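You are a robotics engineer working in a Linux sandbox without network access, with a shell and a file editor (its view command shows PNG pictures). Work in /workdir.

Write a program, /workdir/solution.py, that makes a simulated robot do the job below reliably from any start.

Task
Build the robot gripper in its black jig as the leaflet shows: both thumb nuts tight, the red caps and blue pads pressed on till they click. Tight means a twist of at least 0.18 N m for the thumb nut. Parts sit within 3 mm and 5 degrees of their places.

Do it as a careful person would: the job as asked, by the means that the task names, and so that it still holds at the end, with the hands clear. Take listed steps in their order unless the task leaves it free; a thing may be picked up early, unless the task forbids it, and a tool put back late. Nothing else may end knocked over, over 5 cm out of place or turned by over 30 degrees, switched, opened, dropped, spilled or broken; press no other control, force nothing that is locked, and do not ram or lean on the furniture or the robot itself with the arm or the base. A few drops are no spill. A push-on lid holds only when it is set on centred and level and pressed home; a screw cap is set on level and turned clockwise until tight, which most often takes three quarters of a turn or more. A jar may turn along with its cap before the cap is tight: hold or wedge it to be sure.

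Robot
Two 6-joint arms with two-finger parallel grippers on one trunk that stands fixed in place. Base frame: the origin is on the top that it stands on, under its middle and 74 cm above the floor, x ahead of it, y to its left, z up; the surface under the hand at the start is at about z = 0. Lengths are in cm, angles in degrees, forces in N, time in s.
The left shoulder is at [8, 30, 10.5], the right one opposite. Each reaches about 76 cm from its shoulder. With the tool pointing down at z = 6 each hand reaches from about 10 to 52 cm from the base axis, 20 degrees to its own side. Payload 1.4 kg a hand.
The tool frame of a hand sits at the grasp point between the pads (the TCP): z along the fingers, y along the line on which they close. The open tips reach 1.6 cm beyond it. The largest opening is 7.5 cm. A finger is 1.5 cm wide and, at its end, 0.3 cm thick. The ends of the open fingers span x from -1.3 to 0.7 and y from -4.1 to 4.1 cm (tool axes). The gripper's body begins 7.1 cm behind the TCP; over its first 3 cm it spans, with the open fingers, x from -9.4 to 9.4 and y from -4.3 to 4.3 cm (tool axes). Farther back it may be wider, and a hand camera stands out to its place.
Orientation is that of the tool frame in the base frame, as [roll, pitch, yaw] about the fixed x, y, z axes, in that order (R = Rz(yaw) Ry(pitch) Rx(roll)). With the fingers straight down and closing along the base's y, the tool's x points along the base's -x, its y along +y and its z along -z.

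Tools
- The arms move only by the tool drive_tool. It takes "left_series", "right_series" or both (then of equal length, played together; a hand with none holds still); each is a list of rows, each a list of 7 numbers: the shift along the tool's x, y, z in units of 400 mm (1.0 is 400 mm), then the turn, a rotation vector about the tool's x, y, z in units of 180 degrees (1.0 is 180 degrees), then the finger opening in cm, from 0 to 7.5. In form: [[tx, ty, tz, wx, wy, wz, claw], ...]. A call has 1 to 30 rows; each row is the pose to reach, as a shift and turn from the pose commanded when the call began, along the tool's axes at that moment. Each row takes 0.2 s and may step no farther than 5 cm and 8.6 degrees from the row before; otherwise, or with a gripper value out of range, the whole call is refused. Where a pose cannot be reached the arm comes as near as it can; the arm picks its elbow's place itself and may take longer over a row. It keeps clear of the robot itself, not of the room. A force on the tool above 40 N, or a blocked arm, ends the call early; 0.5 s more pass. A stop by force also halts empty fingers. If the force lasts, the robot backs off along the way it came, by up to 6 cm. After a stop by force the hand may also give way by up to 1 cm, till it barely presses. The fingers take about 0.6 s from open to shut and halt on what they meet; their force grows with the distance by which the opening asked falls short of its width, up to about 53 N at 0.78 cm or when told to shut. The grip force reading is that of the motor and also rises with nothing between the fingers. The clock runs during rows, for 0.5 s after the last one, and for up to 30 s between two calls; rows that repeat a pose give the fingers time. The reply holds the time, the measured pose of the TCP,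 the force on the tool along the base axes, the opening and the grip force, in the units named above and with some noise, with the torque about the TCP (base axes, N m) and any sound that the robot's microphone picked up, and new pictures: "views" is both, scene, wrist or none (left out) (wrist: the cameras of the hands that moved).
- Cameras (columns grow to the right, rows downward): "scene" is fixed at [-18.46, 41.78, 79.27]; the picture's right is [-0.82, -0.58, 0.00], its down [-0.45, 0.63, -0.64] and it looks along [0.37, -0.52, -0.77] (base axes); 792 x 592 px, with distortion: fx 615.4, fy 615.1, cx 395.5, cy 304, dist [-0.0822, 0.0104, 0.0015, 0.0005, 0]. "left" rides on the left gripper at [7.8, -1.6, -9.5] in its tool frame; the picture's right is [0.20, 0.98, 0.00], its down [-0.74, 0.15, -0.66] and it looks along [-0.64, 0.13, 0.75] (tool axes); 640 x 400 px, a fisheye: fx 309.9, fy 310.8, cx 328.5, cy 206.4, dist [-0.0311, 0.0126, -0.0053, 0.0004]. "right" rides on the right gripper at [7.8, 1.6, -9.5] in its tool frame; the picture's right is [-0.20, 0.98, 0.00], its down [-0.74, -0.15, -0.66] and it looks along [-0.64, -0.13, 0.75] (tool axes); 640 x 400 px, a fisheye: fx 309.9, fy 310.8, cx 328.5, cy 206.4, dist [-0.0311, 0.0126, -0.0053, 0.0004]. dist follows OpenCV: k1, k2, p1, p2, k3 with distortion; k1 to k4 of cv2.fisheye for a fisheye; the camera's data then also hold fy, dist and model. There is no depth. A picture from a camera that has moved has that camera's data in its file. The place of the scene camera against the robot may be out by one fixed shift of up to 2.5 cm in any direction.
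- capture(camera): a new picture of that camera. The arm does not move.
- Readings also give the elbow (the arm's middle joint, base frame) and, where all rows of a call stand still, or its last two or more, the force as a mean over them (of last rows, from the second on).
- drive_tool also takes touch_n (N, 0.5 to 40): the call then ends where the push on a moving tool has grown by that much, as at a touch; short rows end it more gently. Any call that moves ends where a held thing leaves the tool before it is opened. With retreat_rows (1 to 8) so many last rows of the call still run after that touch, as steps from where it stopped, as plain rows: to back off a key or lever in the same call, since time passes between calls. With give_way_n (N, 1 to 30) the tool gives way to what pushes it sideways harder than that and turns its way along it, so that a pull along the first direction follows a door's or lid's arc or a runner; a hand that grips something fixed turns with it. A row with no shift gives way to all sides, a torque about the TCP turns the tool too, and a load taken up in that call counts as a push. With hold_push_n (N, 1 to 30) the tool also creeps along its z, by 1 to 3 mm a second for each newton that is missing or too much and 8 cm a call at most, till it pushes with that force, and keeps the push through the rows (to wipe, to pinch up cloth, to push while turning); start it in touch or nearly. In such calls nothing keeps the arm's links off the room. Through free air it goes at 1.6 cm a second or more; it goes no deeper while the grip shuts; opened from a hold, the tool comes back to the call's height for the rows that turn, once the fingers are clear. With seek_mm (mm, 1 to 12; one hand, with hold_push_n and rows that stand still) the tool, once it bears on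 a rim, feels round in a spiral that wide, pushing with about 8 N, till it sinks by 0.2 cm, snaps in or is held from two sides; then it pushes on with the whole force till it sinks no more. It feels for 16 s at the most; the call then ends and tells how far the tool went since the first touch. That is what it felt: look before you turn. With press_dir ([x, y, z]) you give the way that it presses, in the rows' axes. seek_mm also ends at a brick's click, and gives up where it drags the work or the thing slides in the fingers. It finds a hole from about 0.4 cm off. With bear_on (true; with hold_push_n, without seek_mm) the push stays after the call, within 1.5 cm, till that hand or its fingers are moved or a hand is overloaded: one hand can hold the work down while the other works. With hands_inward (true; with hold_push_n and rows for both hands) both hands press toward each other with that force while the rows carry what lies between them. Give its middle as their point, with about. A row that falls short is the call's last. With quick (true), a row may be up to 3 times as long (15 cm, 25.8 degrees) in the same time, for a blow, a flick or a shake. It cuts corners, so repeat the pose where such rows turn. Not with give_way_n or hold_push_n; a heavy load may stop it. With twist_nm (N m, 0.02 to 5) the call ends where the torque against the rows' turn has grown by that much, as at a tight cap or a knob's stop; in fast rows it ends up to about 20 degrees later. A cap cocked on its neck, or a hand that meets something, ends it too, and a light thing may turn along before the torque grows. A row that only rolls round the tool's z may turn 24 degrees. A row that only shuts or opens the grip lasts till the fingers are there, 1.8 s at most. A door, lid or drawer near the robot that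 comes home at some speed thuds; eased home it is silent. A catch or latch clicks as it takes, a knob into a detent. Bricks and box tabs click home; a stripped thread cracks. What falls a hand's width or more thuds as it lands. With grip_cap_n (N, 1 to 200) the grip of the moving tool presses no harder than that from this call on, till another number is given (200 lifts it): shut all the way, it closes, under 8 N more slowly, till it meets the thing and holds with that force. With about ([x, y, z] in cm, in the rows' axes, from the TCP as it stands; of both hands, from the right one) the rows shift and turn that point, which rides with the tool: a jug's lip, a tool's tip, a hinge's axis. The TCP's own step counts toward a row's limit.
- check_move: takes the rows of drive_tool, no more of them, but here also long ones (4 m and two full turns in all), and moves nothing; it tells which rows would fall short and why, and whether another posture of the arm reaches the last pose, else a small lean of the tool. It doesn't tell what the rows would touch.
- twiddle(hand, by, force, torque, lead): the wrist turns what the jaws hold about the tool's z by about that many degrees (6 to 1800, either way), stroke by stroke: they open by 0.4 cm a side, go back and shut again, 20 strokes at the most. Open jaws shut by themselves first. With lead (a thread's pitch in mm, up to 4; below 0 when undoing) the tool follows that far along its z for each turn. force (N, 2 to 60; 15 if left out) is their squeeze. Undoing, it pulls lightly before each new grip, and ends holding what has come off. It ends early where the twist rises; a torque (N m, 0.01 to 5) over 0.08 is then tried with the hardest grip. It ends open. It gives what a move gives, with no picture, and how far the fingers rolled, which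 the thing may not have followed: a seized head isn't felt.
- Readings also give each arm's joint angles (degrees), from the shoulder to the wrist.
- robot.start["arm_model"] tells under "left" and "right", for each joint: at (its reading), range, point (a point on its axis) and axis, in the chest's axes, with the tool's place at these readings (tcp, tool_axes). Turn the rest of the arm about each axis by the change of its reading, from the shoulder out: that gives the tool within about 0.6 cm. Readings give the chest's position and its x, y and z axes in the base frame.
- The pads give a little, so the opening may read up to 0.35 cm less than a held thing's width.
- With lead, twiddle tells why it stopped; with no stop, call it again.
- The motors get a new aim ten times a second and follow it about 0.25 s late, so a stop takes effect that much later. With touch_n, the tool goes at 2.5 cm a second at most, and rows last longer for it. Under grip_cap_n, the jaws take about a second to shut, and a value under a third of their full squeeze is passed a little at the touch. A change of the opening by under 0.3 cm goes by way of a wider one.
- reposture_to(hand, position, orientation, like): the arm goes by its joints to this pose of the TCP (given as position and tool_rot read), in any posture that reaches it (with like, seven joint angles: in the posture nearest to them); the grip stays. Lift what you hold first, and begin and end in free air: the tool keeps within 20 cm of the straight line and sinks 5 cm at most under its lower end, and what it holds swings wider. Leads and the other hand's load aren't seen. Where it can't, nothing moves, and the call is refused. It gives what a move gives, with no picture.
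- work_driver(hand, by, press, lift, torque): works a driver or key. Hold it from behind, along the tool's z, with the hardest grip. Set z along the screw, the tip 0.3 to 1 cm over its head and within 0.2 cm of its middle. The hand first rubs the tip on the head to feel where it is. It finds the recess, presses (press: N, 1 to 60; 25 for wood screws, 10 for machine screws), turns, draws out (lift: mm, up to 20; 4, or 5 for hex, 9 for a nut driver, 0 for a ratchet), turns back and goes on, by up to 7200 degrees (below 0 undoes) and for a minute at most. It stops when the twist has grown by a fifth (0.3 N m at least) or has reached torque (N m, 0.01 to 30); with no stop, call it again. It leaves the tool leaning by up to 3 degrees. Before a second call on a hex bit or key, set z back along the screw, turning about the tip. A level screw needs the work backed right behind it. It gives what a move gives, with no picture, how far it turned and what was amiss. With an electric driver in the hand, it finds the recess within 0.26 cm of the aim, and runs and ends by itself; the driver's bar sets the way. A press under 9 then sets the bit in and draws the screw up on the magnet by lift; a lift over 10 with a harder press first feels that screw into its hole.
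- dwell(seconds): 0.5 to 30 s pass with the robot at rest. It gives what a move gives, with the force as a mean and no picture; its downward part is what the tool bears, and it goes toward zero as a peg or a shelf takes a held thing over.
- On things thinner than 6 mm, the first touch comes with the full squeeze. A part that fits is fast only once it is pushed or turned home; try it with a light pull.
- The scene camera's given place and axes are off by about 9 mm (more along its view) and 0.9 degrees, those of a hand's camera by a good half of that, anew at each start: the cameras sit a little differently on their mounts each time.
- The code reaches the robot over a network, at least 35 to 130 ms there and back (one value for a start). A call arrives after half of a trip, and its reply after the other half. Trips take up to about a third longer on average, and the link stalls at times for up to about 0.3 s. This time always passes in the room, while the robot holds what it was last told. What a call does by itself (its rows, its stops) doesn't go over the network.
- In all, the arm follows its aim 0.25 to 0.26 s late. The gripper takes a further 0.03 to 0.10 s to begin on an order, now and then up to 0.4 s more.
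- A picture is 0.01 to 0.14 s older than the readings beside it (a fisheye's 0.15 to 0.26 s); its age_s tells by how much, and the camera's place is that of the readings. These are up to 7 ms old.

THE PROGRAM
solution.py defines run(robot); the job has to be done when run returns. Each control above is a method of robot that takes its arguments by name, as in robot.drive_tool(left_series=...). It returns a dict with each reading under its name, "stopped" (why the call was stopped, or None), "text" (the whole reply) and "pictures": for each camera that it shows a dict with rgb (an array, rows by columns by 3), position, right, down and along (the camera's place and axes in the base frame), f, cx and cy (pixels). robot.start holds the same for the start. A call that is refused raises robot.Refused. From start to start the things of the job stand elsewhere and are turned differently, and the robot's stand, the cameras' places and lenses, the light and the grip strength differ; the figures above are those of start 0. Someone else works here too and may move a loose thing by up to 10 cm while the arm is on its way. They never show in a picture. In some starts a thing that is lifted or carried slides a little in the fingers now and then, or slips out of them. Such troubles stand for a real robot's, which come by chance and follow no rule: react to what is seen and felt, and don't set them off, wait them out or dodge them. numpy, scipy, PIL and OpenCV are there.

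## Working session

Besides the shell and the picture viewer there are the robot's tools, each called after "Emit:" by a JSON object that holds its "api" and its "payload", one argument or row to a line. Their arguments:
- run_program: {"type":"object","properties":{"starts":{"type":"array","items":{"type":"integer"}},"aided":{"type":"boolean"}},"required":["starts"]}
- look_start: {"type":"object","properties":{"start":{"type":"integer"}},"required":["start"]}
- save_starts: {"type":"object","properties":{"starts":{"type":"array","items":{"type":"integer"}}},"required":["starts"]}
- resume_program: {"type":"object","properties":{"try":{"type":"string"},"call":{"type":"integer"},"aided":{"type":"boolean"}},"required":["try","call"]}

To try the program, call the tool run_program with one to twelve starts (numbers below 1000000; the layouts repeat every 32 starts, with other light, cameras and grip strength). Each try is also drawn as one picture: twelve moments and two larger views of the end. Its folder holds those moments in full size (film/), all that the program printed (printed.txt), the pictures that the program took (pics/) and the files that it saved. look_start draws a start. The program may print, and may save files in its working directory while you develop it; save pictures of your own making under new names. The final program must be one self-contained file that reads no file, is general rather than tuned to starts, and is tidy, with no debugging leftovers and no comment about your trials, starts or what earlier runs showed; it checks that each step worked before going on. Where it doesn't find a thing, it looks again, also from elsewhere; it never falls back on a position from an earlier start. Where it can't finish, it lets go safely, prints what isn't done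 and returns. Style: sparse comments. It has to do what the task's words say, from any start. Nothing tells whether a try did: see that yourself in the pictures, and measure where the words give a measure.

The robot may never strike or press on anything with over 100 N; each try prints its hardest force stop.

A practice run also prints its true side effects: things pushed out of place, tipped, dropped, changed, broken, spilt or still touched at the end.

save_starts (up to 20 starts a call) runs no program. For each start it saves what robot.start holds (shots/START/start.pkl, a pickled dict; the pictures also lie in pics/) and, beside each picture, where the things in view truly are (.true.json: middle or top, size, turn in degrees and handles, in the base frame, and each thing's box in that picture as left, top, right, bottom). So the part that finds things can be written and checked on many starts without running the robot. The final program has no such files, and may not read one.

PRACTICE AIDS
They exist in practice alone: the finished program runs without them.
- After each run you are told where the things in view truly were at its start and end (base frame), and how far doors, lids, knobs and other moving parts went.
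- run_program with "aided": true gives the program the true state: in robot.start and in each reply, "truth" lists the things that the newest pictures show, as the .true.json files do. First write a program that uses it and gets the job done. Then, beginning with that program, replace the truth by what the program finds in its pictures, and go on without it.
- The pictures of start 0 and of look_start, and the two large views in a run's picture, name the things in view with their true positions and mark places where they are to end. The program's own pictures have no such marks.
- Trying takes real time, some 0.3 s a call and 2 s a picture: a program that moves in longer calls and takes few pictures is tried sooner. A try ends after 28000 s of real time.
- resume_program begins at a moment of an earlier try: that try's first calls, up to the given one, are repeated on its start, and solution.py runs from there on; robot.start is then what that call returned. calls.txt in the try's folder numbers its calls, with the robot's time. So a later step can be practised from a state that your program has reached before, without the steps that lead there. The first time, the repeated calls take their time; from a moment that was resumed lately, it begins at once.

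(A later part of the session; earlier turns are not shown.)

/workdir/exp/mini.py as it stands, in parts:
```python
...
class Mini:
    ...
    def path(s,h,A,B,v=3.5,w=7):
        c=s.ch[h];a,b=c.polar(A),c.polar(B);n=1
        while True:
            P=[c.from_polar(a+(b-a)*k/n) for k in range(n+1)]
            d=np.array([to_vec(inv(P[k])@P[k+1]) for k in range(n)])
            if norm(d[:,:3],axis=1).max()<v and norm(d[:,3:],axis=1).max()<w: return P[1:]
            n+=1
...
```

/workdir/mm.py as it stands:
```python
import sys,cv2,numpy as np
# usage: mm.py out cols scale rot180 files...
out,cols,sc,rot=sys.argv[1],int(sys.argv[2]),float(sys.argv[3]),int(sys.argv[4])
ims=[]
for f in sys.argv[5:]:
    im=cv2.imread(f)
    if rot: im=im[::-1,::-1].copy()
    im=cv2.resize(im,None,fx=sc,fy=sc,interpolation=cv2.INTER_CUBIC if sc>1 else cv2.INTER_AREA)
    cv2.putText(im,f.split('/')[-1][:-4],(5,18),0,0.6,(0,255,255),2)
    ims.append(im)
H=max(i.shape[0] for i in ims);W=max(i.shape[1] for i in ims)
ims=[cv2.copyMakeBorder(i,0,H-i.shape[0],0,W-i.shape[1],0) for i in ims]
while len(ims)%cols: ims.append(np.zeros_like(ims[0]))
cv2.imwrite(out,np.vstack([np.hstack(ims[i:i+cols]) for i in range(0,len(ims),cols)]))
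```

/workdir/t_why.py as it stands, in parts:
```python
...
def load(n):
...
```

View /tmp/end040.png

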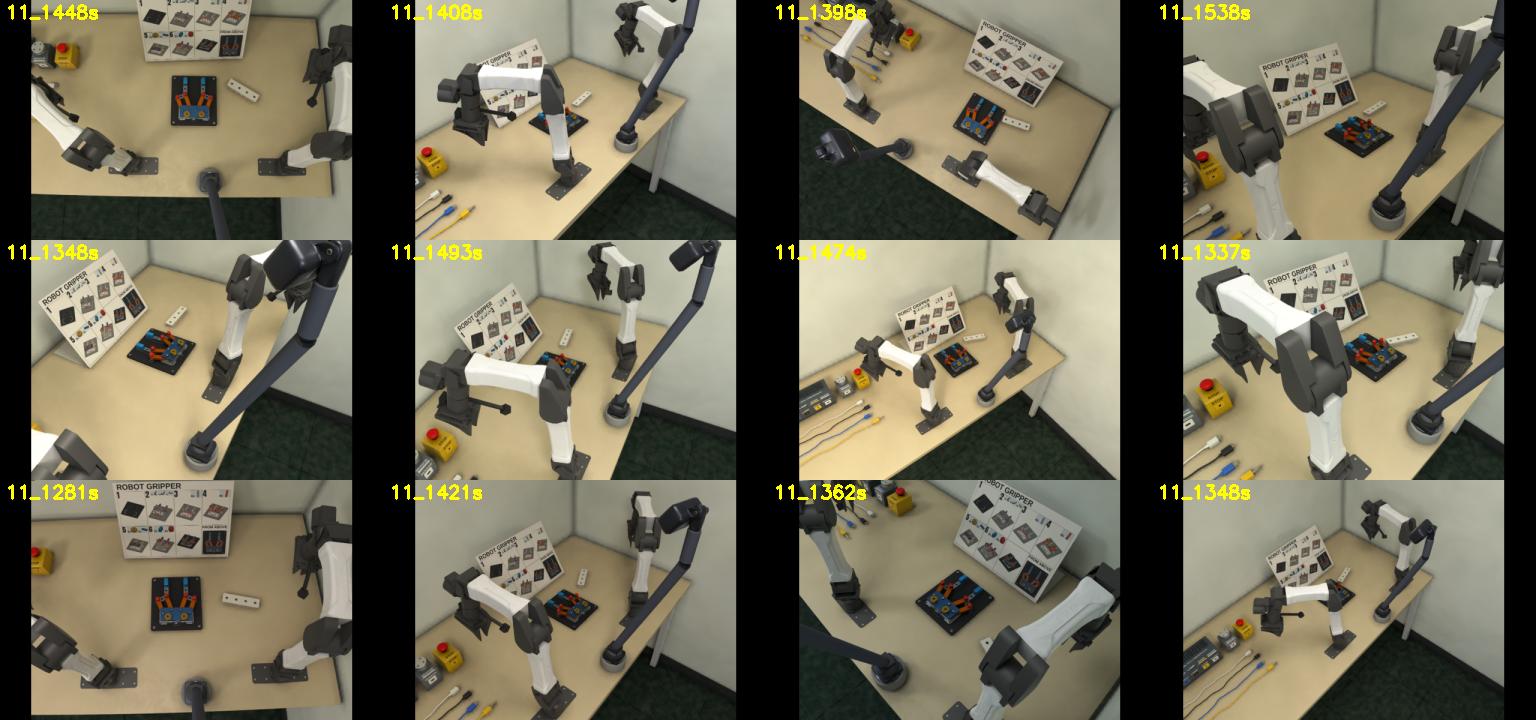

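```bash
cd /workdir; for d in runs/040_*; do echo "$d: $(ls $d/pics/*.png | wc -l) pics; last: $(ls $d/pics/*.png | tail -4 | xargs -n1 basename | tr '\n' ' ')"; done; for d in runs/040_*; do echo $d $(awk '{print $4}' $d/calls.txt | sort | uniq -c | tr '\n' ' '); done; grep -n "^def \|^class \|    def " solution.py | sed -n 1,200p
```

```text
runs/040_start463: 99 pics; last: 790_right.png 791_right.png 807_right.png 822_right.png 
runs/040_start464: 100 pics; last: 748_right.png 762_right.png 772_right.png 783_right.png 
runs/040_start465: 102 pics; last: 782_right.png 783_right.png 796_right.png 806_right.png 
runs/040_start466: 116 pics; last: 834_right.png 841_right.png 852_right.png 868_right.png 
runs/040_start467: 103 pics; last: 787_right.png 794_right.png 806_right.png 816_right.png 
runs/040_start468: 100 pics; last: 815_right.png 816_right.png 829_right.png 844_right.png 
runs/040_start469: 104 pics; last: 813_right.png 814_right.png 828_right.png 838_right.png 
runs/040_start470: 103 pics; last: 733_right.png 734_right.png 750_right.png 766_right.png 
runs/040_start471: 92 pics; last: 696_right.png 698_left.png 709_left.png 719_left.png 
runs/040_start474: 99 pics; last: 798_right.png 799_right.png 810_right.png 820_right.png 
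runs/040_start475: 98 pics; last: 761_left.png 762_left.png 780_left.png 790_left.png 
runs/040_start494: 101 pics; last: 775_right.png 777_right.png 788_right.png 803_right.png 
runs/040_start463 764 drive_tool
runs/040_start464 1 capture 724 drive_tool
runs/040_start465 750 drive_tool
runs/040_start466 805 drive_tool
runs/040_start467 756 drive_tool
runs/040_start468 786 drive_tool
runs/040_start469 779 drive_tool
runs/040_start470 709 drive_tool
runs/040_start471 663 drive_tool
runs/040_start474 762 drive_tool
runs/040_start475 734 drive_tool
runs/040_start494 1 capture 744 drive_tool
22:def shift(x=0.0, y=0.0, z=0.0):
28:def turn(axis, angle):
36:def flat(x, y, yaw=0.0, z=0.0):
40:def inv(T):
47:def apply(T, points):
51:def from_vec(v):
58:def to_vec(T):
62:def yaw_of(T):
66:def tilt_of(T):
70:def wrap(angle, period=360.0):
74:def heading(angle):
81:def tool_pose(p, yaw, pitch=0.0, roll=0.0):
91:class Chain:
94:    def __init__(self, side):
100:    def frames(self, q):
109:    def fk(self, q):
112:    def ik(self, T):
126:    def slack(self, q):
133:class Lens:
134:    def __init__(self, picture):
141:    def project(self, p):
157:    def shows(self, uv, margin=4):
161:    def rays(self, pixels):
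170:def camera_pose(position, right, along):
176:def camera_mount(side):
180:def read_pose(reply, hand):
186:def sample(image, pixels):
200:def arc(centre, r, a0=0.0, a1=360.0, n=20):
204:def rounded(x0, x1, y0, y1, r):
209:def stadium(a, b, r):
214:def lifted(outline, z):
218:class Shape:
221:    def __init__(self, step=0.2):
225:    def edge(self, a, b, na, nb, kind, crease):
232:    def hull(self, points, kind=ANY, crease=True, drawn=True):
246:    def prism(self, outline, z0, z1, **how):
249:    def post(self, centre, r, z0, z1, taper=0.0, **how):
253:    def mark(self, outline, z, kind=ANY, closed=True, plane=np.eye(4)):
259:    def done(self):
277:    def posed(self, T):
283:    def distance(self, points):
287:    def hides(self, eye, points, grow=-0.02):
297:class Picture:
298:    def __init__(self, picture):
306:    def edge_maps(self):
322:class Trace:
328:    def __init__(self, picture, shape, pose, blockers=(), every=1):
356:    def pixels(self, pose):
359:    def slide(self, reach):
368:    def scores(self, uv):
373:    def profile(self, reach):
385:    def search(self, reach):
396:    def moved(self, pose):
399:    def match(self, moved, spread):
406:    def support(self, pose):
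411:class Fit:
417:    def __init__(self, picture, shape, pose, prior, blockers=(), reaches=(6, 3), mean=None):
437:def sure(*sigmas):
441:def panned(picture, pose, uv, step):
454:def both(points):
458:def jig_shape():
475:def palm_shape():
487:def finger_shape(m):
496:def cover_shape():
503:def link_shape():
508:def rack_shape():
516:def leaflet_shape(half=21.0):
528:def jaw_shape(opening):
560:def rest_pose(kind):
567:def tipped(kind):
585:def twists(frames, axes, T):
592:def carried(A, B):
597:class Calibration:
607:    def __init__(self):
614:    def own(self, i):
617:    def adopt(self, x):
623:    def expect_jig(self, pose):
629:    def terms(self, i, q, lash):
638:    def error(self, i, q, lash):
641:    def tool(self, i, q, lash):
644:    def joints_for(self, i, tool, lash=np.zeros(6)):
649:    def jacobians(self, i, q, terms, seen):
661:    def doubt(self, i, q, lash, seen):
666:    def learn(self, what, i, q, lash, fit):
675:    def improve(self):
716:class Trouble(Exception):
720:class Lost(Trouble):
724:class Thing:
728:    def __init__(self, kind, pose, quality=0.0, shape=None):
732:    def centre(self):
736:    def points(self):
739:    def distance(self, points):
743:class Bench:
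752:    def __init__(self):
759:    def fill_rack(self, rack):
767:    def expects(self, kind):
770:    def kinds_of(self, part):
773:    def distance(self, points):
776:    def screens(self, point):
780:    def near(self, point, reach, but=()):
784:def gap_to(others, shape, pose):
794:def fine_steps(way):
798:class Arm:
801:    def __init__(self, robot, index, cal, bench):
811:    def note(self, reply):
818:    def tool(self):
822:    def mount(self):
826:    def foot(self):
830:    def resting(self):
833:    def solve(self, tool, slack=2.5):
839:    def balls(self, q, opening, held=None):
853:    def surroundings(self, other_q=None):
859:    def room(self, q, opening, held, around):
869:    def sees(self, q, points):
888:    def aloft(self, tool, low, opening, around):
901:    def ease(self, q, opening, around):
903:        def comfort(q):
914:    def route(self, start, end, opening):
921:        def clear(a, b):
943:    def drive(self, poses, opening=None, look=False, **how):
970:    def play(self, way, speed=4.0, **how):
987:    def line(self, start, end):
994:    def move(self, tool, speed=1.5, **how):
997:    def settle(self, tool, within=0.05, tries=6):
1007:    def creep(self, tool, heights=(1.0, 0.7, 0.45, 0.25, 0.1)):
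1016:    def press(self, force, rows=5, wiggle=0.0, aside=(0, 0)):
1023:    def rise(self, height, **how):
1026:    def grip(self, opening, **how):
1029:    def retrace(self, way, opening):
1037:    def travel(self, tool, opening=None, look=False):
1055:def lock_on(picture, shape, poses, reach, blockers=(), every=2):
1067:def spot_jig(picture, slop):
1110:def on_table(pose):
1114:def all_yaws(kind):
1118:def likeliest(things):
1122:def clash(a, b):
1128:def find_leaflet(picture, camera, blockers=()):
1144:class View:
1147:    def __init__(self, arm):
1154:    def camera(self):
1157:    def blockers(self, things=(), margin=0.12):
1162:    def prior(self, seen, *sigmas):
1165:    def learn_jaws(self):
1174:    def learn_jig(self, on_it=()):
1189:    def chroma(self, points):
1194:    def tints(self, chroma):
1197:    def table_map(self):
1212:    def fit_loose(self, kind, pose, perched=False):
1233:    def refit(self, thing):
1236:    def rested(self, shape, pose):
1248:    def matches(self, kind, spot, yaws, reach):
1264:    def search(self, kind, spot, axis=None):
1272:    def best_of(self, kind, matches, perched):
1279:    def comb(self, kind, xy, reach):
1287:    def find_fallen(self, part, cells):
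1297:    def identify(self, thing):
1305:        def credit(t):
1311:    def may_lie(self, thing):
1331:    def blobs(self, cells, tints):
1346:    def find_parts(self):
1362:    def note(self, thing, surely=False):
1380:class Scout:
1383:    def __init__(self, robot):
1389:    def find_jig(self):
1407:    def viewpoints(self, arm, targets, distances, count, floor=ALOFT, pitches=(-35, 25)):
1422:    def choose_rest(self, arm):
1433:    def park(self, arm):
1437:    def calibrate(self, arm):
1460:    def look(self, arm, tool):
1467:    def take_in(self, view):
1472:    def note_leaflet(self, leaflet):
1476:    def table_cells(self):
1483:    def survey(self, arm, cells, weights, wanted):
1505:    def missing(self, wanted):
1509:    def get_ready(self, wanted):
1526:def grips(xs, ys, yaw, width, tips):
1568:class Grasp:
1574:    def __init__(self, kind, spot, yaw, width, tips, pitch, roll=0, skew=0, play=1.3, tipping=False):
1591:    def fits(self):
1601:def grasps(kind, rough=False):
1618:def twins(kind, pose):
1624:def backed(tool, height, upright):
1629:def strain(arm, tool, opening, but=(), rise=HOVER, upright=True, least=1.2, leeway=0.08):
1649:def easiest(options):
1653:def in_view(arm, tool, spot):
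1660:def to_take(arm, grasp, pose, but=(), least=1.2):
1672:def to_leave(arm, grasp, pose, but=(), least=1.2):
1677:def twin_of(way):
1689:def nearest_twin(kind, pose, like):
1695:def lowest_tip(arm):
1699:class Handler(Scout):
1702:    def stock(self, kind):
1705:    def any_way_up(self, part):
1708:    def seatings(self, kind, seat):
1718:    def onward(self, kind, seatings):
1724:    def direct_ways(self, things, seatings, gone=None):
1737:    def rough_ways(self, things):
1752:    def sight(self, view, thing):
1770:    def find_again(self, view, thing):
1785:    def sight_pin(self, view, pin):
```

```bash
cd /workdir; L=""; for d in runs/040_*; do f=$(ls $d/pics/*.png | tail -1); s=${d##*start}; cp $f /tmp/last_$s.png; L="$L /tmp/last_$s.png"; done; python3 mm.py /tmp/last040.png 3 0.95 1 $L; sed -n 1785,2600p solution.py | grep -n "def " 
```

```text
1:    def sight_pin(self, view, pin):
15:    def look_for(self, part, count):
38:    def touch_down(self, arm):
48:    def pick(self, arm, grasp, thing):
74:    def take_hold(self, arm, grasp, thing, tool):
100:    def feel_held(self, view, suspect=False):
105:        def fit(slide, swing, *sigmas):
121:    def free_spot(self, arm, grasp, thing, origin, seatings):
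145:    def put_down(self, arm, grasp, pose):
164:    def set_aside(self, arm, grasp, seatings):
175:    def let_go(self, arm, opening):
180:    def relay(self, things, seatings):
199:    def way_to(self, kind, seatings):
211:    def gather(self, part, count, seatings):
242:def clicked(arm, kind):
251:    def __init__(self, arm, nut):
259:    def at(self, yaw, above=0.0):
263:    def sweep(self, end, above=0.0, **how):
271:    def nip_up(self):
282:    def screw_down(self):
304:    def part(self, kind, n=0):
307:    def post(self, n):
310:    def seat(self, kind, n):
328:    def sight_jig(self, view, on_it=()):
332:    def push_home(self, arm, tool):
350:    def insert(self, arm, grasp, seat):
373:    def inspect(self, view, thing):
388:    def take_back(self, arm, held, tool):
399:    def deliver(self, arm, grasp, seat):
409:    def install(self, kind, n):
435:    def tighten(self, n):
461:    def persist(self, step, *what):
472:    def build(self, steps):
482:    def stand_back(self):
488:def leaflet_steps():
496:def run(robot):
```

View /tmp/last040.png

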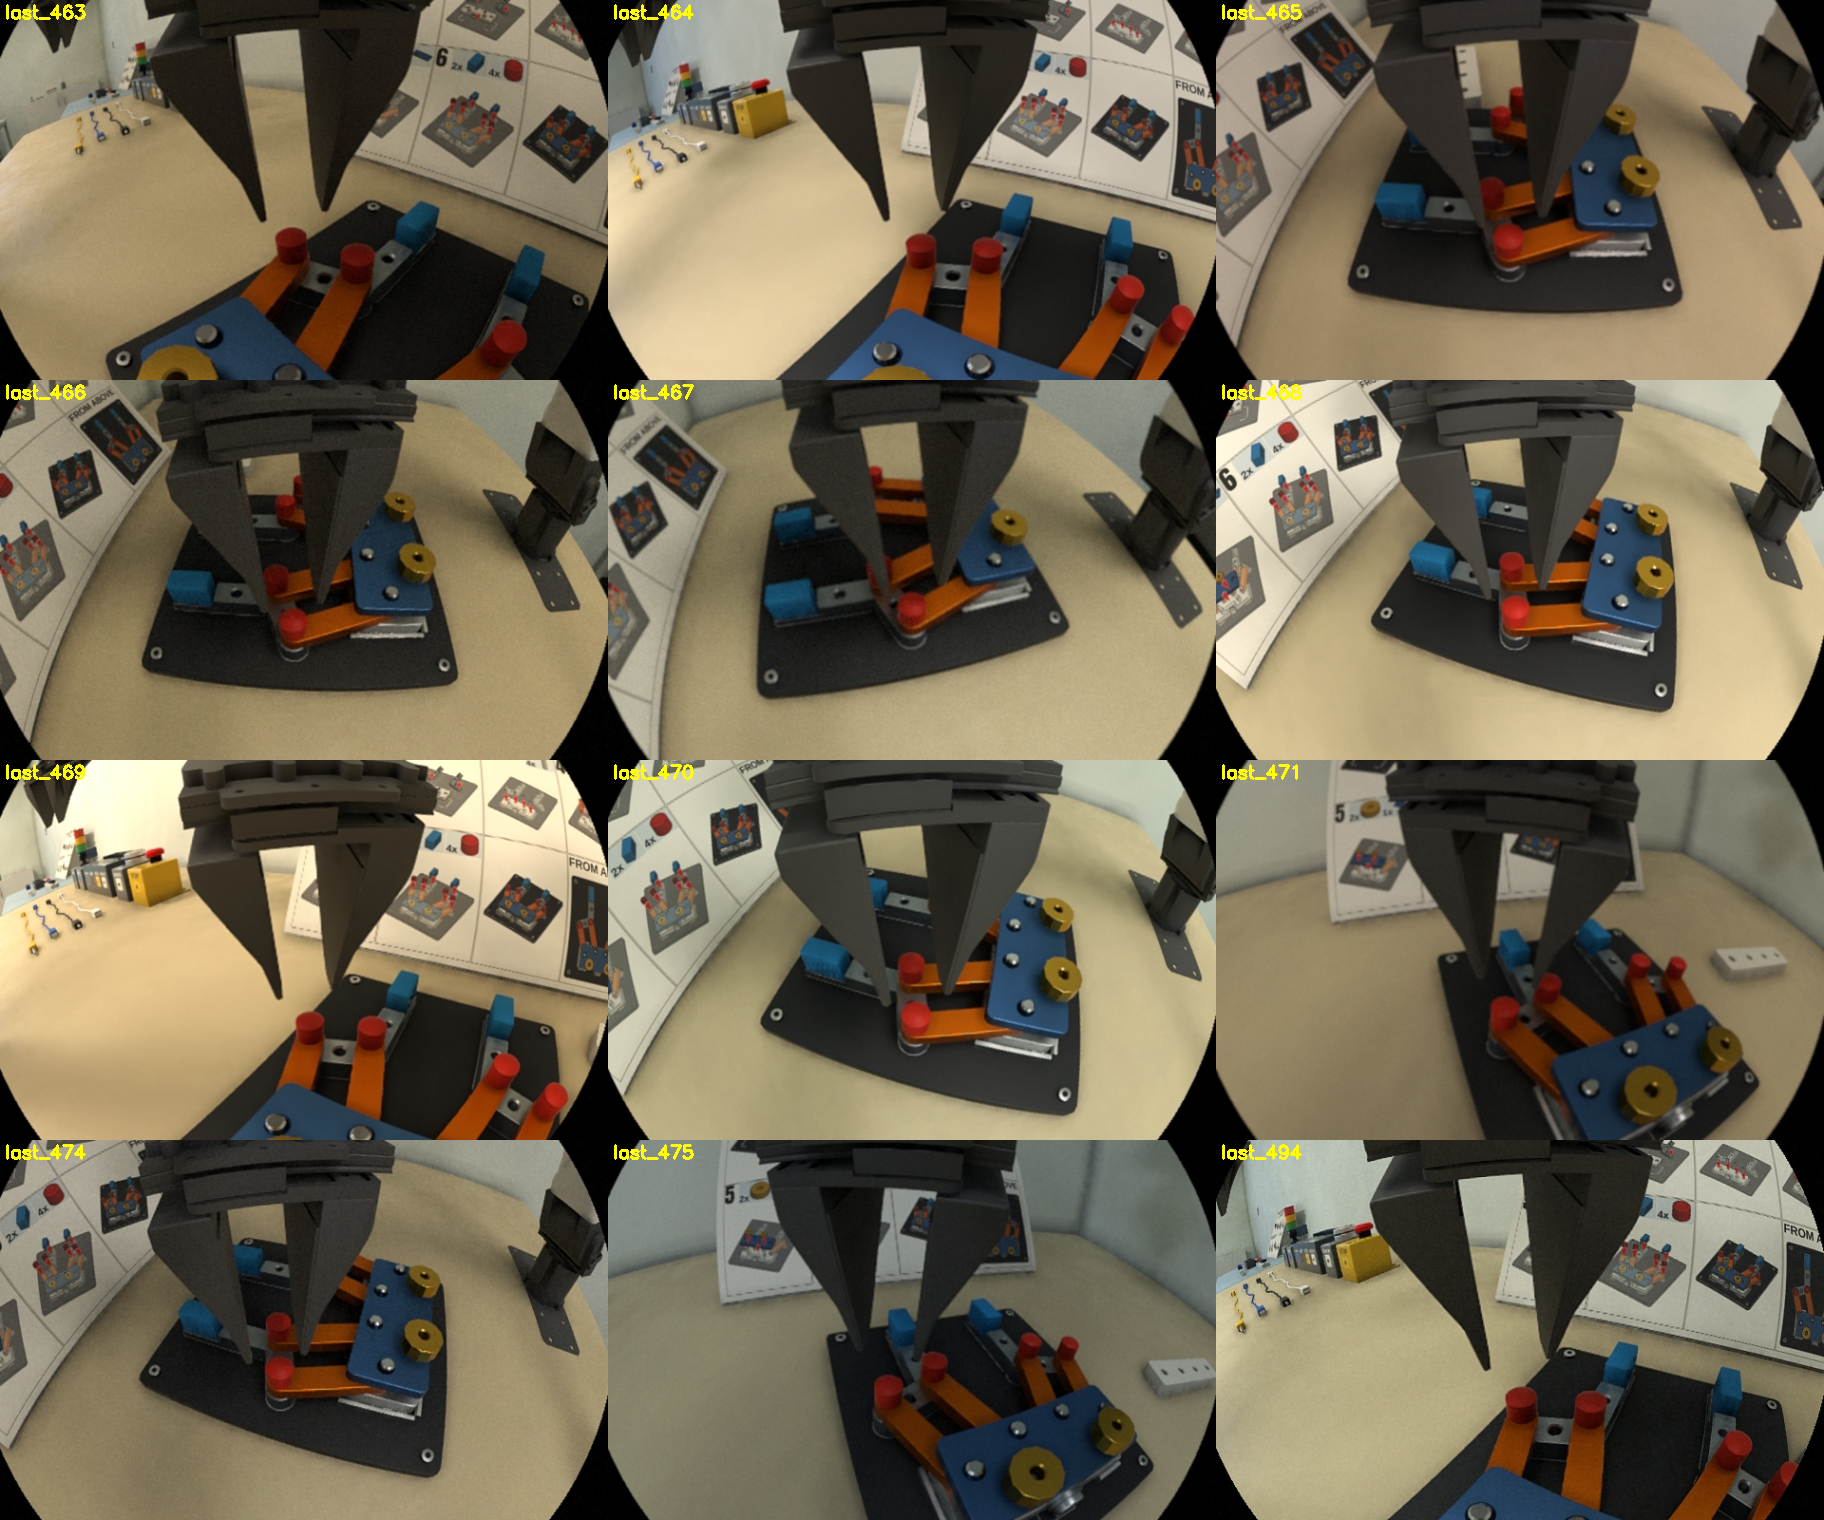

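```bash
cd /workdir; python3 -c "
import cv2
print(cv2.imread('runs/040_start467/film.png').shape)"; grep -n "capture" solution.py; grep -n -B3 -A3 capture runs/040_start464/calls.txt runs/040_start494/calls.txt; awk 'NF>4' runs/040_*/calls.txt | head; sed -n 1798,1905p solution.py
```

```text
(1000, 1280, 3)
1149:        pictures = arm.reply.get("pictures") or arm.robot.capture(camera=arm.name)["pictures"]
1405:            pictures.insert(0, Picture(self.robot.capture(camera="scene")["pictures"]["scene"]))
runs/040_start464/calls.txt-1-1 3.1 s drive_tool
runs/040_start464/calls.txt-2-2 5.8 s drive_tool
runs/040_start464/calls.txt:3:3 6.0 s capture
runs/040_start464/calls.txt-4-4 9.6 s drive_tool
runs/040_start464/calls.txt-5-5 11.0 s drive_tool
runs/040_start464/calls.txt-6-6 15.6 s drive_tool
--
runs/040_start494/calls.txt-1-1 3.1 s drive_tool
runs/040_start494/calls.txt-2-2 5.7 s drive_tool
runs/040_start494/calls.txt:3:3 5.8 s capture
runs/040_start494/calls.txt-4-4 10.7 s drive_tool
runs/040_start494/calls.txt-5-5 12.1 s drive_tool
runs/040_start494/calls.txt-6-6 15.8 s drive_tool

    def look_for(self, part, count):
        """Searches round the place where a part was last seen, then everywhere, until so many are known."""
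        spot, wanted = self.bench.last_seen, [part] * count
        cells = np.vstack([self.table_cells(), [(x, y, 5.5) for x, y in product(range(-9, 10, 3), repeat=2)]])
        for reach in (13, 24, 200):
            near = cells[norm((cells - spot)[:, :2], axis=1) < reach]
            weights = np.ones(len(near))
            for arm in sorted(self.arms, key=lambda a: norm(a.foot - spot) + 15 * a.resting):
                if self.missing(wanted):
                    self.park(arm.other)
                    for view in self.survey(arm, near, weights, wanted):
                        if self.missing(wanted):
                            view.find_fallen(part, near)
            found = sorted(self.any_way_up(part), key=lambda t: -t.quality)
            if len(found) >= count:
                self.bench.loose[:] = [t for t in self.bench.loose if t not in found[count:] or t.kind == part]
                return
        self.bench.upset.add(part)
        self.bench.emptied.clear()
        for rack in self.stock("rack") * (part == "pin"):
            self.bench.fill_rack(rack)
        raise Lost("no %s is to be found" % part)

    def touch_down(self, arm):
        """Feels for the table with the fingertips and trims the arm's height to it."""
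        if arm.move(shift(z=0.45 - lowest_tip(arm)) @ arm.tool) and lowest_tip(arm) > 1:
            raise Trouble("the hand cannot get down to the table")
        arm.press(3)
        if abs(lowest_tip(arm)) > 0.55:
            raise Trouble("a fingertip landed on something")
        arm.trim = shift(z=-lowest_tip(arm)) @ arm.trim
        arm.rise(3 * GIVE + 0.1)

    def pick(self, arm, grasp, thing):
        kind, upright = thing.kind, thing.kind == "pin"
        self.park(arm.other)
        aimed = twin_of(to_take(arm, grasp, thing.pose, [thing], 1.2) or to_take(arm, grasp, thing.pose, [thing], 0.05))
        self.bench.failed.append(aimed @ grasp.tool)
        arm.travel(backed(aimed @ grasp.tool, HOVER, upright), grasp.wide, look=True)
        thing = self.sight(View(arm), thing)
        pose = nearest_twin(kind, thing.pose, aimed)
        tool, hover = pose @ grasp.tool, arm.tool
        self.bench.failed.pop()
        if norm(to_vec(inv(aimed) @ pose) / (1, 1, 1, 8, 8, 20 if kind in TUMBLES else 8)) > 1.2:
            raise Trouble("the %s lies otherwise than was thought" % kind)
        room = strain(arm, tool, grasp.wide, [thing], 2, upright, 0.05, 0.02)
        self.bench.failed.append(tool)
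        if not room:
            raise Trouble("there is no room for the hand")
        try:
            arm.settle(backed(tool, 1.9, upright), 0.12)
            self.take_hold(arm, grasp, thing, tool)
            self.bench.failed.pop()
        finally:
            if not arm.held:
                arm.grip(grasp.wide)
            arm.rise(2.0 if upright or thing.perched else 0.7)
            arm.move(hover)

    def take_hold(self, arm, grasp, thing, tool):
        low = grasp.tips < 1 and not thing.perched
        if low:
            arm.move(backed(tool, 0.45 - grasp.tips, False))
            self.touch_down(arm)
        arm.settle(tool, 0.1, 4)
        if grasp.roll:
            arm.move(grasp.dip @ tool, opening=grasp.narrow)
            if low:
                arm.press(2)
                arm.rise(GIVE)
        slip = to_vec(inv(tool) @ arm.tool) * (1, 0, not grasp.roll, 0, 1, 0)
        if grasp.roll or grasp.skew:
            arm.grip(0, grip_cap_n=8)
        arm.grip(0, grip_cap_n=200)
        if thing.racked:
            self.bench.emptied.append(thing.pose[:3, 3])
            self.bench.loose[:] = [t for t in self.bench.loose if t is not thing]
        if not -0.4 < arm.width - grasp.width < (1.0 if grasp.skew or grasp.roll else 0.2):
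            if not thing.racked:
                self.bench.upset.add(PART[thing.kind])
            raise Trouble("the jaws missed the %s" % thing.kind)
        self.bench.loose[:] = [t for t in self.bench.loose if t is not thing]
        arm.held = Thing(thing.kind, inv(grasp.square @ from_vec(slip)))
        arm.held.width = grasp.width

    def feel_held(self, view, suspect=False):
        """Finds how the held part lies between the jaws; returns the angle by which it has swung there."""
        arm, held = view.arm, view.arm.held
        back, jaws, slack = inv(arm.mount), view.blockers()[:1], carried(PINCH, held.pose)

        def fit(slide, swing, *sigmas):
            start = back @ PINCH @ shift(z=slide) @ turn(1, swing) @ inv(PINCH) @ held.pose
            prior = np.linalg.inv(slack @ np.diag(np.square(sigmas)) @ slack.T)
            return Fit(view.picture, held.shape, start, prior, jaws, (8, 5, 3, 2), back @ held.pose)

        firm = fit(0, 0, 0.12, 0.04, 0.1, 0.6, 1.0, 0.6)
        slid = max((fit(z, a, 0.2, 0.05, 0.4, 0.8, 12, 0.8) for z in (0, 0.4) for a in (0, -10, 10, -22, 22)),
                   key=lambda f: f.support * f.seen)
        margin = 0.16 if held.kind in TUMBLES else 0.06
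        if held.kind == "pin":    # its shiny ends show poorly
            margin = 0.16 if suspect else 0.25
        best = slid if slid.support > firm.support + margin and slid.seen > 0.8 * firm.seen else firm
        moved = to_vec(inv(PINCH) @ arm.mount @ best.pose @ inv(held.pose) @ PINCH)
        held.pose = arm.mount @ best.pose
        return moved[4]

    def free_spot(self, arm, grasp, thing, origin, seatings):
```

View /workdir/runs/040_start467/film.png

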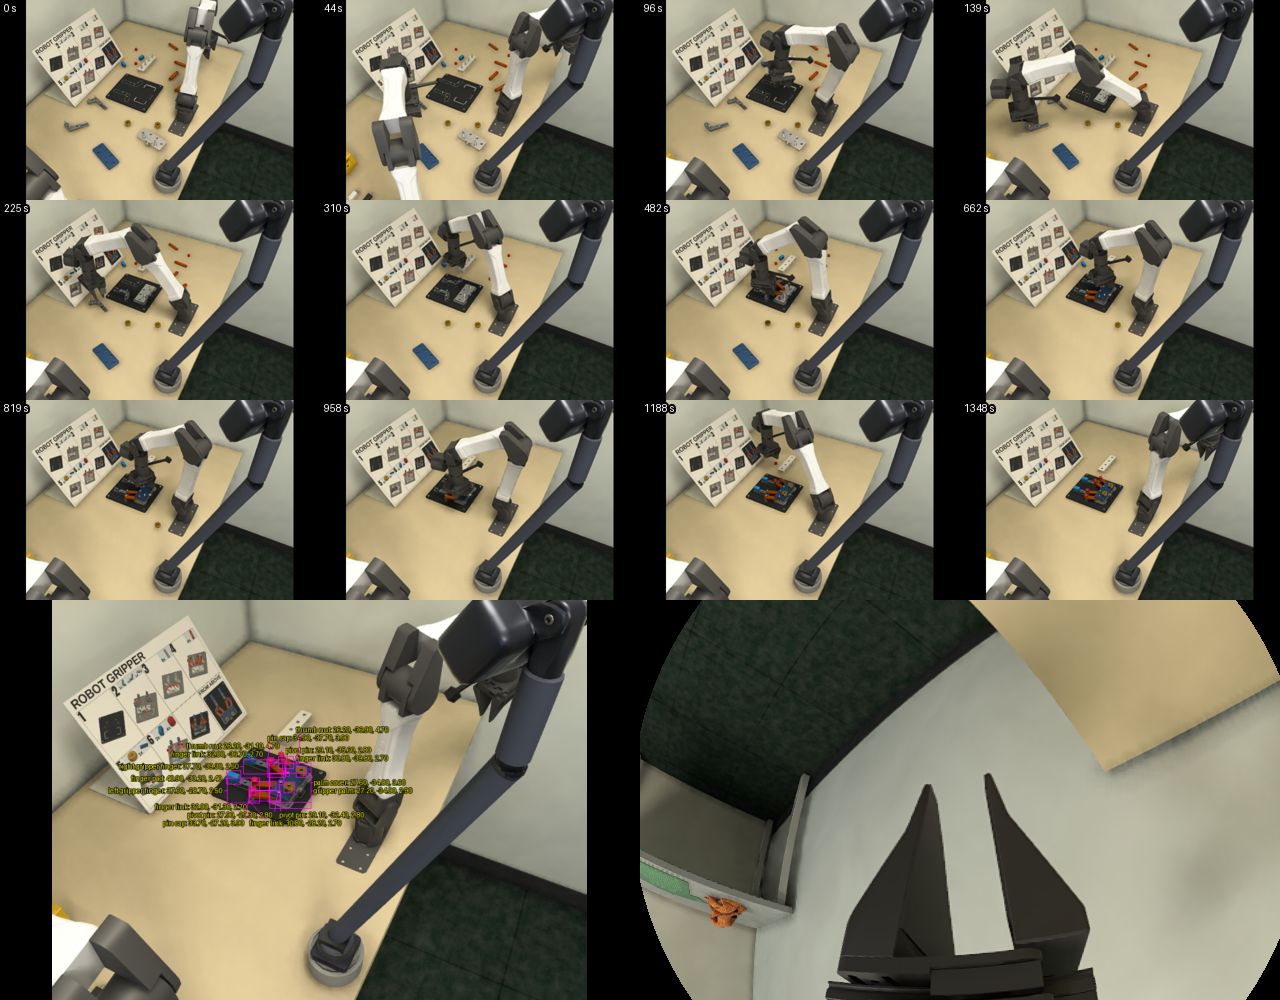

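```bash
cd /workdir; cat runs/040_start466/pics/$(ls runs/040_start466/pics | grep json | tail -1) | head -30; python3 - <<'E'
import glob,json,os
for d in sorted(glob.glob('runs/040_*')):
    out=[]
    for f in sorted(glob.glob(d+'/pics/*.json')):
        if 'true' in f: continue
        j=json.load(open(f))
        n=os.path.basename(f)[:-5]
        if 'scene' in n: continue
        out.append('%s%s:%d'%(n.split('_')[0],n.split('_')[1][0],j['position'][2]))
    print(d[-3:],' '.join(out));print()
E
```

```text
{"position": [34.06, -9.41, 17.21], "right": [0.9988, 0.0297, -0.0389], "down": [0.0478, -0.7608, 0.6472], "along": [-0.0104, -0.6482, -0.7614], "f": 309.9, "cx": 328.5, "cy": 206.4, "fy": 310.8, "dist": [-0.0311, 0.0126, -0.0053, 0.0004], "model": "fisheye", "age_s": 0.227}463 000l:20 000r:21 002r:21 003r:19 005r:28 007r:20 010r:23 011r:15 013r:25 014r:18 016r:17 017r:22 019r:27 020r:19 022r:28 023r:23 025r:20 026r:21 029l:27 032l:29 035l:27 036l:18 038l:17 039l:20 041l:19 042l:27 043l:21 045l:21 046l:22 048l:16 062l:15 078l:15 081l:18 098l:17 106l:15 120l:15 130l:14 131l:15 143l:15 164l:15 166r:17 173r:17 188r:16 189r:17 198r:17 213r:17 216r:17 226r:17 241r:16 242r:14 252r:14 266r:14 268r:15 278r:18 293r:16 297l:15 308l:18 323l:15 325r:14 337r:18 346r:16 350l:9 366l:12 377l:11 378l:15 389l:18 399l:17 400l:15 411l:18 431l:19 432l:18 511l:18 512l:15 525l:18 534l:19 535l:18 609l:18 611r:13 623r:14 637r:14 638r:14 658r:15 668l:15 680l:16 689l:15 690l:15 708l:17 723l:16 725r:12 738r:14 756r:13 766r:15 767r:14 780r:16 790r:17 791r:11 807r:13 822r:13

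464 000l:20 000r:21 001l:28 002r:28 006r:28 008r:29 011r:27 012r:18 013r:20 015r:15 016r:17 018r:25 019r:18 021r:22 022r:32 024r:33 025r:26 027r:20 031l:27 034l:26 035l:20 037l:28 038l:15 040l:22 041l:17 043l:26 044l:17 046l:19 047l:23 049l:15 064l:16 079l:15 080l:15 097l:15 107l:15 110r:14 124r:14 134r:15 135r:17 144r:17 154r:17 155r:17 164r:16 181r:15 195r:16 198r:17 207r:17 216r:17 217r:15 228r:15 243r:15 244r:15 258r:16 273r:15 275l:15 285l:17 294l:16 295l:15 309l:17 324l:16 326r:13 340r:16 353r:16 362r:15 364l:14 379l:25 380l:15 394l:18 404l:17 406l:16 419l:19 429l:20 430l:18 502l:18 503l:15 516l:19 532l:19 533l:18 607l:18 609r:13 621r:14 635r:14 636r:10 651r:11 660r:11 661r:13 675r:17 686r:17 688l:15 703l:17 718l:18 720r:12 737r:15 747r:15 748r:11 762r:14 772r:13 783r:14

465 000l:20 000r:21 002l:20 004l:19 005l:25 007l:17 008l:19 010l:18 012l:14 013l:18 015l:18 016l:25 018l:23 019l:27 021l:23 024r:27 027r:26 030r:21 031r:18 033r:17 034r:21 036r:16 037r:21 039r:18 040r:19 042r:24 043r:14 063r:15 074r:15 075r:15 092r:15 094r:15 096r:21 097r:16 107r:14 128r:14 129r:15 142r:16 145r:15 146r:24 147r:20 149r:15 161r:15 171r:15 172r:17 183r:17 198r:17 199r:17 206r:17 226r:17 227r:17 233r:16 253r:17 254r:17 267r:17 282r:17 283r:15 293r:17 313r:16 314r:15 326r:17 345r:16 347r:16 357r:19 366r:17 367r:14 379r:15 386r:15 400r:18 411r:15 412r:15 423r:19 432r:18 433r:13 447r:15 462r:17 463r:17 539r:18 541l:10 556l:13 565l:15 567r:17 645r:17 646r:16 660r:16 669r:15 670r:15 686r:15 696r:14 697r:15 708r:16 729r:17 730r:15 742r:17 752r:17 753r:15 766r:16 782r:17 783r:15 796r:17 806r:17

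466 000l:20 000r:21 002l:20 004l:25 006l:18 008l:18 009l:20 011l:19 012l:15 014l:19 015l:19 017l:24 019l:31 020l:27 022l:25 025r:27 028r:27 029r:19 031r:19 032r:28 034r:21 035r:21 037r:21 038r:16 040r:22 041r:26 043r:25 044r:15 061r:16 071r:15 073r:15 087r:16 097r:15 098r:15 116r:15 124r:15 137r:15 147r:15 148r:17 158r:17 168r:17 169r:17 176r:17 186r:17 187r:17 196r:17 211r:17 212r:17 222r:16 232r:17 233r:15 244r:18 258r:16 259r:15 269r:20 270r:28 271r:25 272r:23 274r:14 275r:15 284r:19 285r:23 287r:33 288r:15 299r:17 309r:16 310r:15 320r:18 329r:16 330r:10 347r:12 364r:12 365r:9 372r:15 382r:18 396r:16 397r:13 412l:24 414r:12 428r:16 437r:15 438r:15 454r:18 463r:19 464r:18 542r:18 543r:16 560r:18 569r:19 570r:18 639r:18 641r:17 657r:17 664r:15 677r:16 691r:16 692r:10 704r:10 711r:15 727r:16 737r:16 738r:15 749r:17 765r:17 766r:15 779r:17 794r:17 795r:14 808r:16 820r:16 821r:16 834r:16 841r:15 852r:16 868r:17

467 000l:21 000r:21 002l:21 004l:16 005l:19 007l:20 008l:13 009l:18 011l:16 012l:25 014l:16 015l:12 016l:25 018l:25 019l:25 022r:27 026r:26 029r:25 030r:15 032r:24 034r:26 035r:19 037r:25 039r:17 040r:18 042r:17 043r:19 045r:15 059r:15 070r:15 071r:14 087r:14 095r:15 109r:16 119r:15 120r:16 139r:21 140r:15 156r:15 164r:15 179r:16 181r:16 187r:16 202r:15 203r:17 214r:17 224r:17 225r:17 231r:17 241r:17 242r:17 253r:17 268r:17 269r:17 279r:17 289r:17 290r:15 300r:18 314r:16 315r:15 328r:18 338r:16 339r:15 348r:18 358r:16 359r:12 369r:14 379r:13 380r:14 391r:18 401r:17 402r:15 415r:18 425r:20 426r:18 509r:18 510r:16 521r:18 535r:20 536r:18 613r:18 614r:15 629r:16 638r:16 639r:12 656r:12 670r:12 671r:16 685r:16 700r:16 703r:15 716r:16 731r:16 732r:10 749r:12 760r:12 761r:15 769r:17 787r:16 794r:15 806r:16 816r:17

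468 000l:20 000r:21 002l:20 003l:29 005l:16 006l:27 008l:19 009l:16 011l:21 012l:17 014l:14 015l:23 017l:27 020l:23 021l:26 025l:22 028r:27 031r:26 032r:19 033r:18 035r:21 036r:27 038r:23 040r:17 041r:22 043r:28 044r:27 048r:16 065r:17 080r:17 081r:13 094r:15 110r:14 111r:17 121r:15 131r:15 147r:15 157r:15 158r:17 169r:17 179r:17 180r:17 191r:17 211r:17 212r:17 224r:17 239r:17 240r:18 250r:17 271r:17 272r:15 285r:18 300r:17 301r:15 310r:18 321r:16 322r:15 334r:18 343r:16 344r:15 355r:19 369r:17 372l:15 383l:15 391r:15 405r:18 425r:16 426r:13 444r:16 454r:17 455r:17 534r:17 536l:13 550l:17 565l:18 567r:17 649r:17 650r:16 658r:16 666r:16 679r:16 693r:16 694r:16 705r:16 713r:14 724r:15 733r:15 734r:15 745r:17 760r:17 761r:15 776r:16 791r:16 792r:15 803r:17 815r:17 816r:15 829r:17 844r:17

469 000l:20 000r:21 002l:20 003l:27 005l:20 008l:24 009l:17 011l:21 012l:19 014l:19 015l:21 017l:18 018l:26 020l:26 022l:17 024l:20 025l:24 027l:20 030r:27 032r:27 035r:25 038r:17 039r:15 041r:21 042r:14 044r:24 046r:18 047r:21 048r:18 052r:15 067r:14 079r:13 081l:14 098l:13 106l:14 122l:15 132l:15 134r:15 150r:15 160r:14 161r:17 171r:17 180r:17 182r:17 193r:17 213r:17 214r:17 221r:17 231r:17 232r:17 241r:17 256r:17 257r:14 270r:18 288r:17 303r:16 304r:14 313r:17 333r:15 334r:14 345r:17 359r:16 360r:15 370r:17 389r:15 391l:14 404l:21 405l:22 406l:14 407l:14 408l:14 418l:18 437l:17 438l:13 451l:16 469l:16 481l:16 490l:18 493r:17 569r:17 572l:14 583l:18 599l:19 600l:19 680l:19 682r:15 693r:15 703r:15 704r:14 718r:15 727r:15 728r:14 739r:17 755r:17 756r:15 769r:17 779r:17 781r:15 792r:17 813r:17 814r:11 828r:13 838r:13

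470 000l:20 000r:21 002l:20 003l:29 007l:26 008l:20 010l:17 011l:17 013l:20 014l:21 016l:23 018l:20 019l:23 021l:21 022l:25 026r:27 027r:27 029r:17 030r:21 032r:19 034r:15 035r:25 037r:23 038r:22 040r:28 041r:25 043r:27 044r:16 045r:14 047r:15 048r:25 052r:19 055l:13 068l:14 078l:13 088l:14 090l:11 107l:12 128l:12 132r:17 142r:16 150r:15 163r:15 178r:14 179r:17 189r:17 200r:16 201r:17 211r:16 220r:17 222r:17 228r:16 238r:17 239r:17 245r:17 255r:17 256r:15 266r:17 280r:16 281r:15 291r:17 311r:15 312r:15 321r:18 331r:17 332r:15 342r:15 349r:15 363r:17 373r:15 374r:16 386r:18 388r:19 397r:18 398r:13 411r:15 426r:16 427r:17 503r:18 506l:13 519l:16 529l:16 531r:17 607r:18 608r:15 620r:16 634r:15 635r:15 647r:16 656r:15 657r:15 670r:17 680r:17 681r:15 695r:17 710r:17 712r:15 723r:17 733r:17 734r:15 750r:17 766r:17

471 000l:21 000r:21 002r:21 003r:29 005r:18 006r:16 008r:23 010r:18 011r:19 013r:25 014r:22 016r:14 017r:22 019r:22 021r:19 024l:27 027l:27 030l:30 031l:24 033l:21 034l:14 036l:25 037l:24 039l:21 040l:20 042l:19 043l:15 056l:15 067l:15 068l:15 080l:15 090l:14 093r:14 106r:14 127r:14 128r:16 136r:17 146r:17 147r:16 157r:16 166r:17 169r:17 176r:17 186r:16 187r:15 198r:15 208r:15 209r:15 222r:17 232r:16 234l:15 244l:17 258l:15 260l:14 273l:16 288l:14 290r:9 300r:13 309r:11 312l:15 327l:18 341l:17 342l:14 356l:17 365l:18 366l:18 449l:17 450l:14 452l:12 464l:15 473l:17 474l:17 546l:18 547l:14 561l:15 576l:15 578r:10 593r:11 608r:11 610l:15 622l:17 643l:17 644l:15 661l:17 671l:17 673r:15 686r:17 696r:17 698l:12 709l:14 719l:15

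474 000l:20 000r:21 002l:20 003l:29 007l:19 008l:27 009l:20 011l:17 012l:20 014l:18 015l:26 017l:19 019l:20 020l:24 022l:25 025r:27 028r:27 029r:18 031r:19 032r:26 034r:20 035r:24 037r:21 039r:22 042r:27 043r:25 044r:16 063r:17 075r:17 077l:15 095l:15 105r:14 118r:15 128r:14 131l:15 146l:15 156r:15 171r:15 186r:14 187r:17 197r:17 217r:17 219r:17 225r:16 235r:17 236r:17 243r:16 252r:16 253r:17 261r:17 270r:17 272r:15 281r:17 297r:15 298r:15 309r:17 324r:15 325r:13 340r:16 360r:14 361r:16 371r:16 378r:15 387r:17 407r:16 408r:15 425r:18 434r:17 435r:16 450r:18 464r:19 465r:17 545r:17 546r:16 559r:18 579r:19 580r:17 654r:17 655r:15 670r:15 679r:15 680r:15 690r:15 697r:15 709r:16 718r:15 719r:15 730r:17 740r:17 741r:15 760r:16 770r:16 771r:15 782r:17 798r:17 799r:15 810r:17 820r:17

475 000l:20 000r:21 002r:21 003r:28 005r:20 006r:17 008r:24 009r:21 011r:15 012r:17 014r:27 017r:27 018r:30 020r:27 021r:22 023r:21 026r:27 029l:27 032l:27 033l:18 034l:23 036l:30 037l:17 039l:23 040l:21 042l:22 043l:22 045l:28 046l:14 048l:20 049l:26 051l:15 066l:16 082l:16 083l:15 102l:15 112l:14 113l:15 127l:15 142l:15 145r:17 151r:18 172r:17 173r:17 180r:17 190r:18 191r:16 201r:18 211r:17 212r:17 223r:17 237r:18 239r:14 251r:18 271r:16 274r:14 286r:16 296r:15 297r:14 307r:18 327r:16 329l:13 339l:16 348l:15 349l:15 359l:15 366l:15 380l:18 390l:17 392l:15 405l:18 420l:19 421l:18 505l:18 506l:16 518l:18 532l:19 533l:18 613l:18 614l:15 627l:15 642l:14 644r:10 657r:11 672r:12 673r:15 686r:17 701r:17 704l:15 716l:17 736l:17 737l:15 750l:17 761l:17 762l:12 780l:14 790l:15

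494 000l:21 000r:22 001l:28 002r:28 006r:28 008r:18 009r:28 013r:29 014r:17 016r:21 018r:18 020r:26 021r:23 023r:20 024r:22 026r:26 027r:18 029r:22 030r:19 032r:19 036l:27 039l:27 042l:23 043l:24 044l:15 046l:18 047l:18 049l:22 050l:15 052l:18 053l:16 066l:15 074l:15 089l:16 104l:16 106l:15 107l:14 122l:16 132l:15 133l:13 152l:15 162l:14 163l:16 175l:14 190l:15 192r:15 204r:15 213r:15 215r:16 224r:17 234r:17 235r:15 245r:15 259r:15 261r:15 272r:17 292r:15 295r:13 307r:16 322r:15 323r:14 333r:17 343r:15 344r:14 353r:15 362l:15 372l:18 392l:16 393l:15 407l:18 421l:17 422l:16 436l:18 450l:19 451l:18 530l:18 531l:16 543l:18 554l:19 555l:18 632l:18 634r:13 647r:14 661r:14 662r:9 676r:11 686r:11 687r:12 701r:15 716r:15 717r:13 731r:15 746r:16 747r:15 760r:16 775r:17 777r:12 788r:13 803r:14
```

```bash
cd /workdir; python3 - <<'E'
import cv2,glob,numpy as np
c={'467':(268,185),'468':(272,218),'470':(310,200),'474':(310,215),'463':(322,168),'465':(400,205),'466':(345,228),'494':(357,195)}
c={'467':(268,185),'468':(300,218),'470':(315,200),'474':(312,215),'463':(323,168),'465':(350,200),'466':(345,228),'494':(357,195)}
ims=[]
for s,(x,y) in c.items():
    im=cv2.imread(glob.glob('runs/040_start%s/film/11_*.png'%s)[0])
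    cr=im[max(0,y-75):y+75,x-75:x+75]
    cr=cv2.resize(cr,(450,450),interpolation=cv2.INTER_CUBIC)
    cv2.putText(cr,s,(5,20),0,0.7,(0,255,255),2); ims.append(cr)
cv2.imwrite('/tmp/zoom040.png',np.vstack([np.hstack(ims[:4]),np.hstack(ims[4:])]))
E
```

```text
(no output)
```

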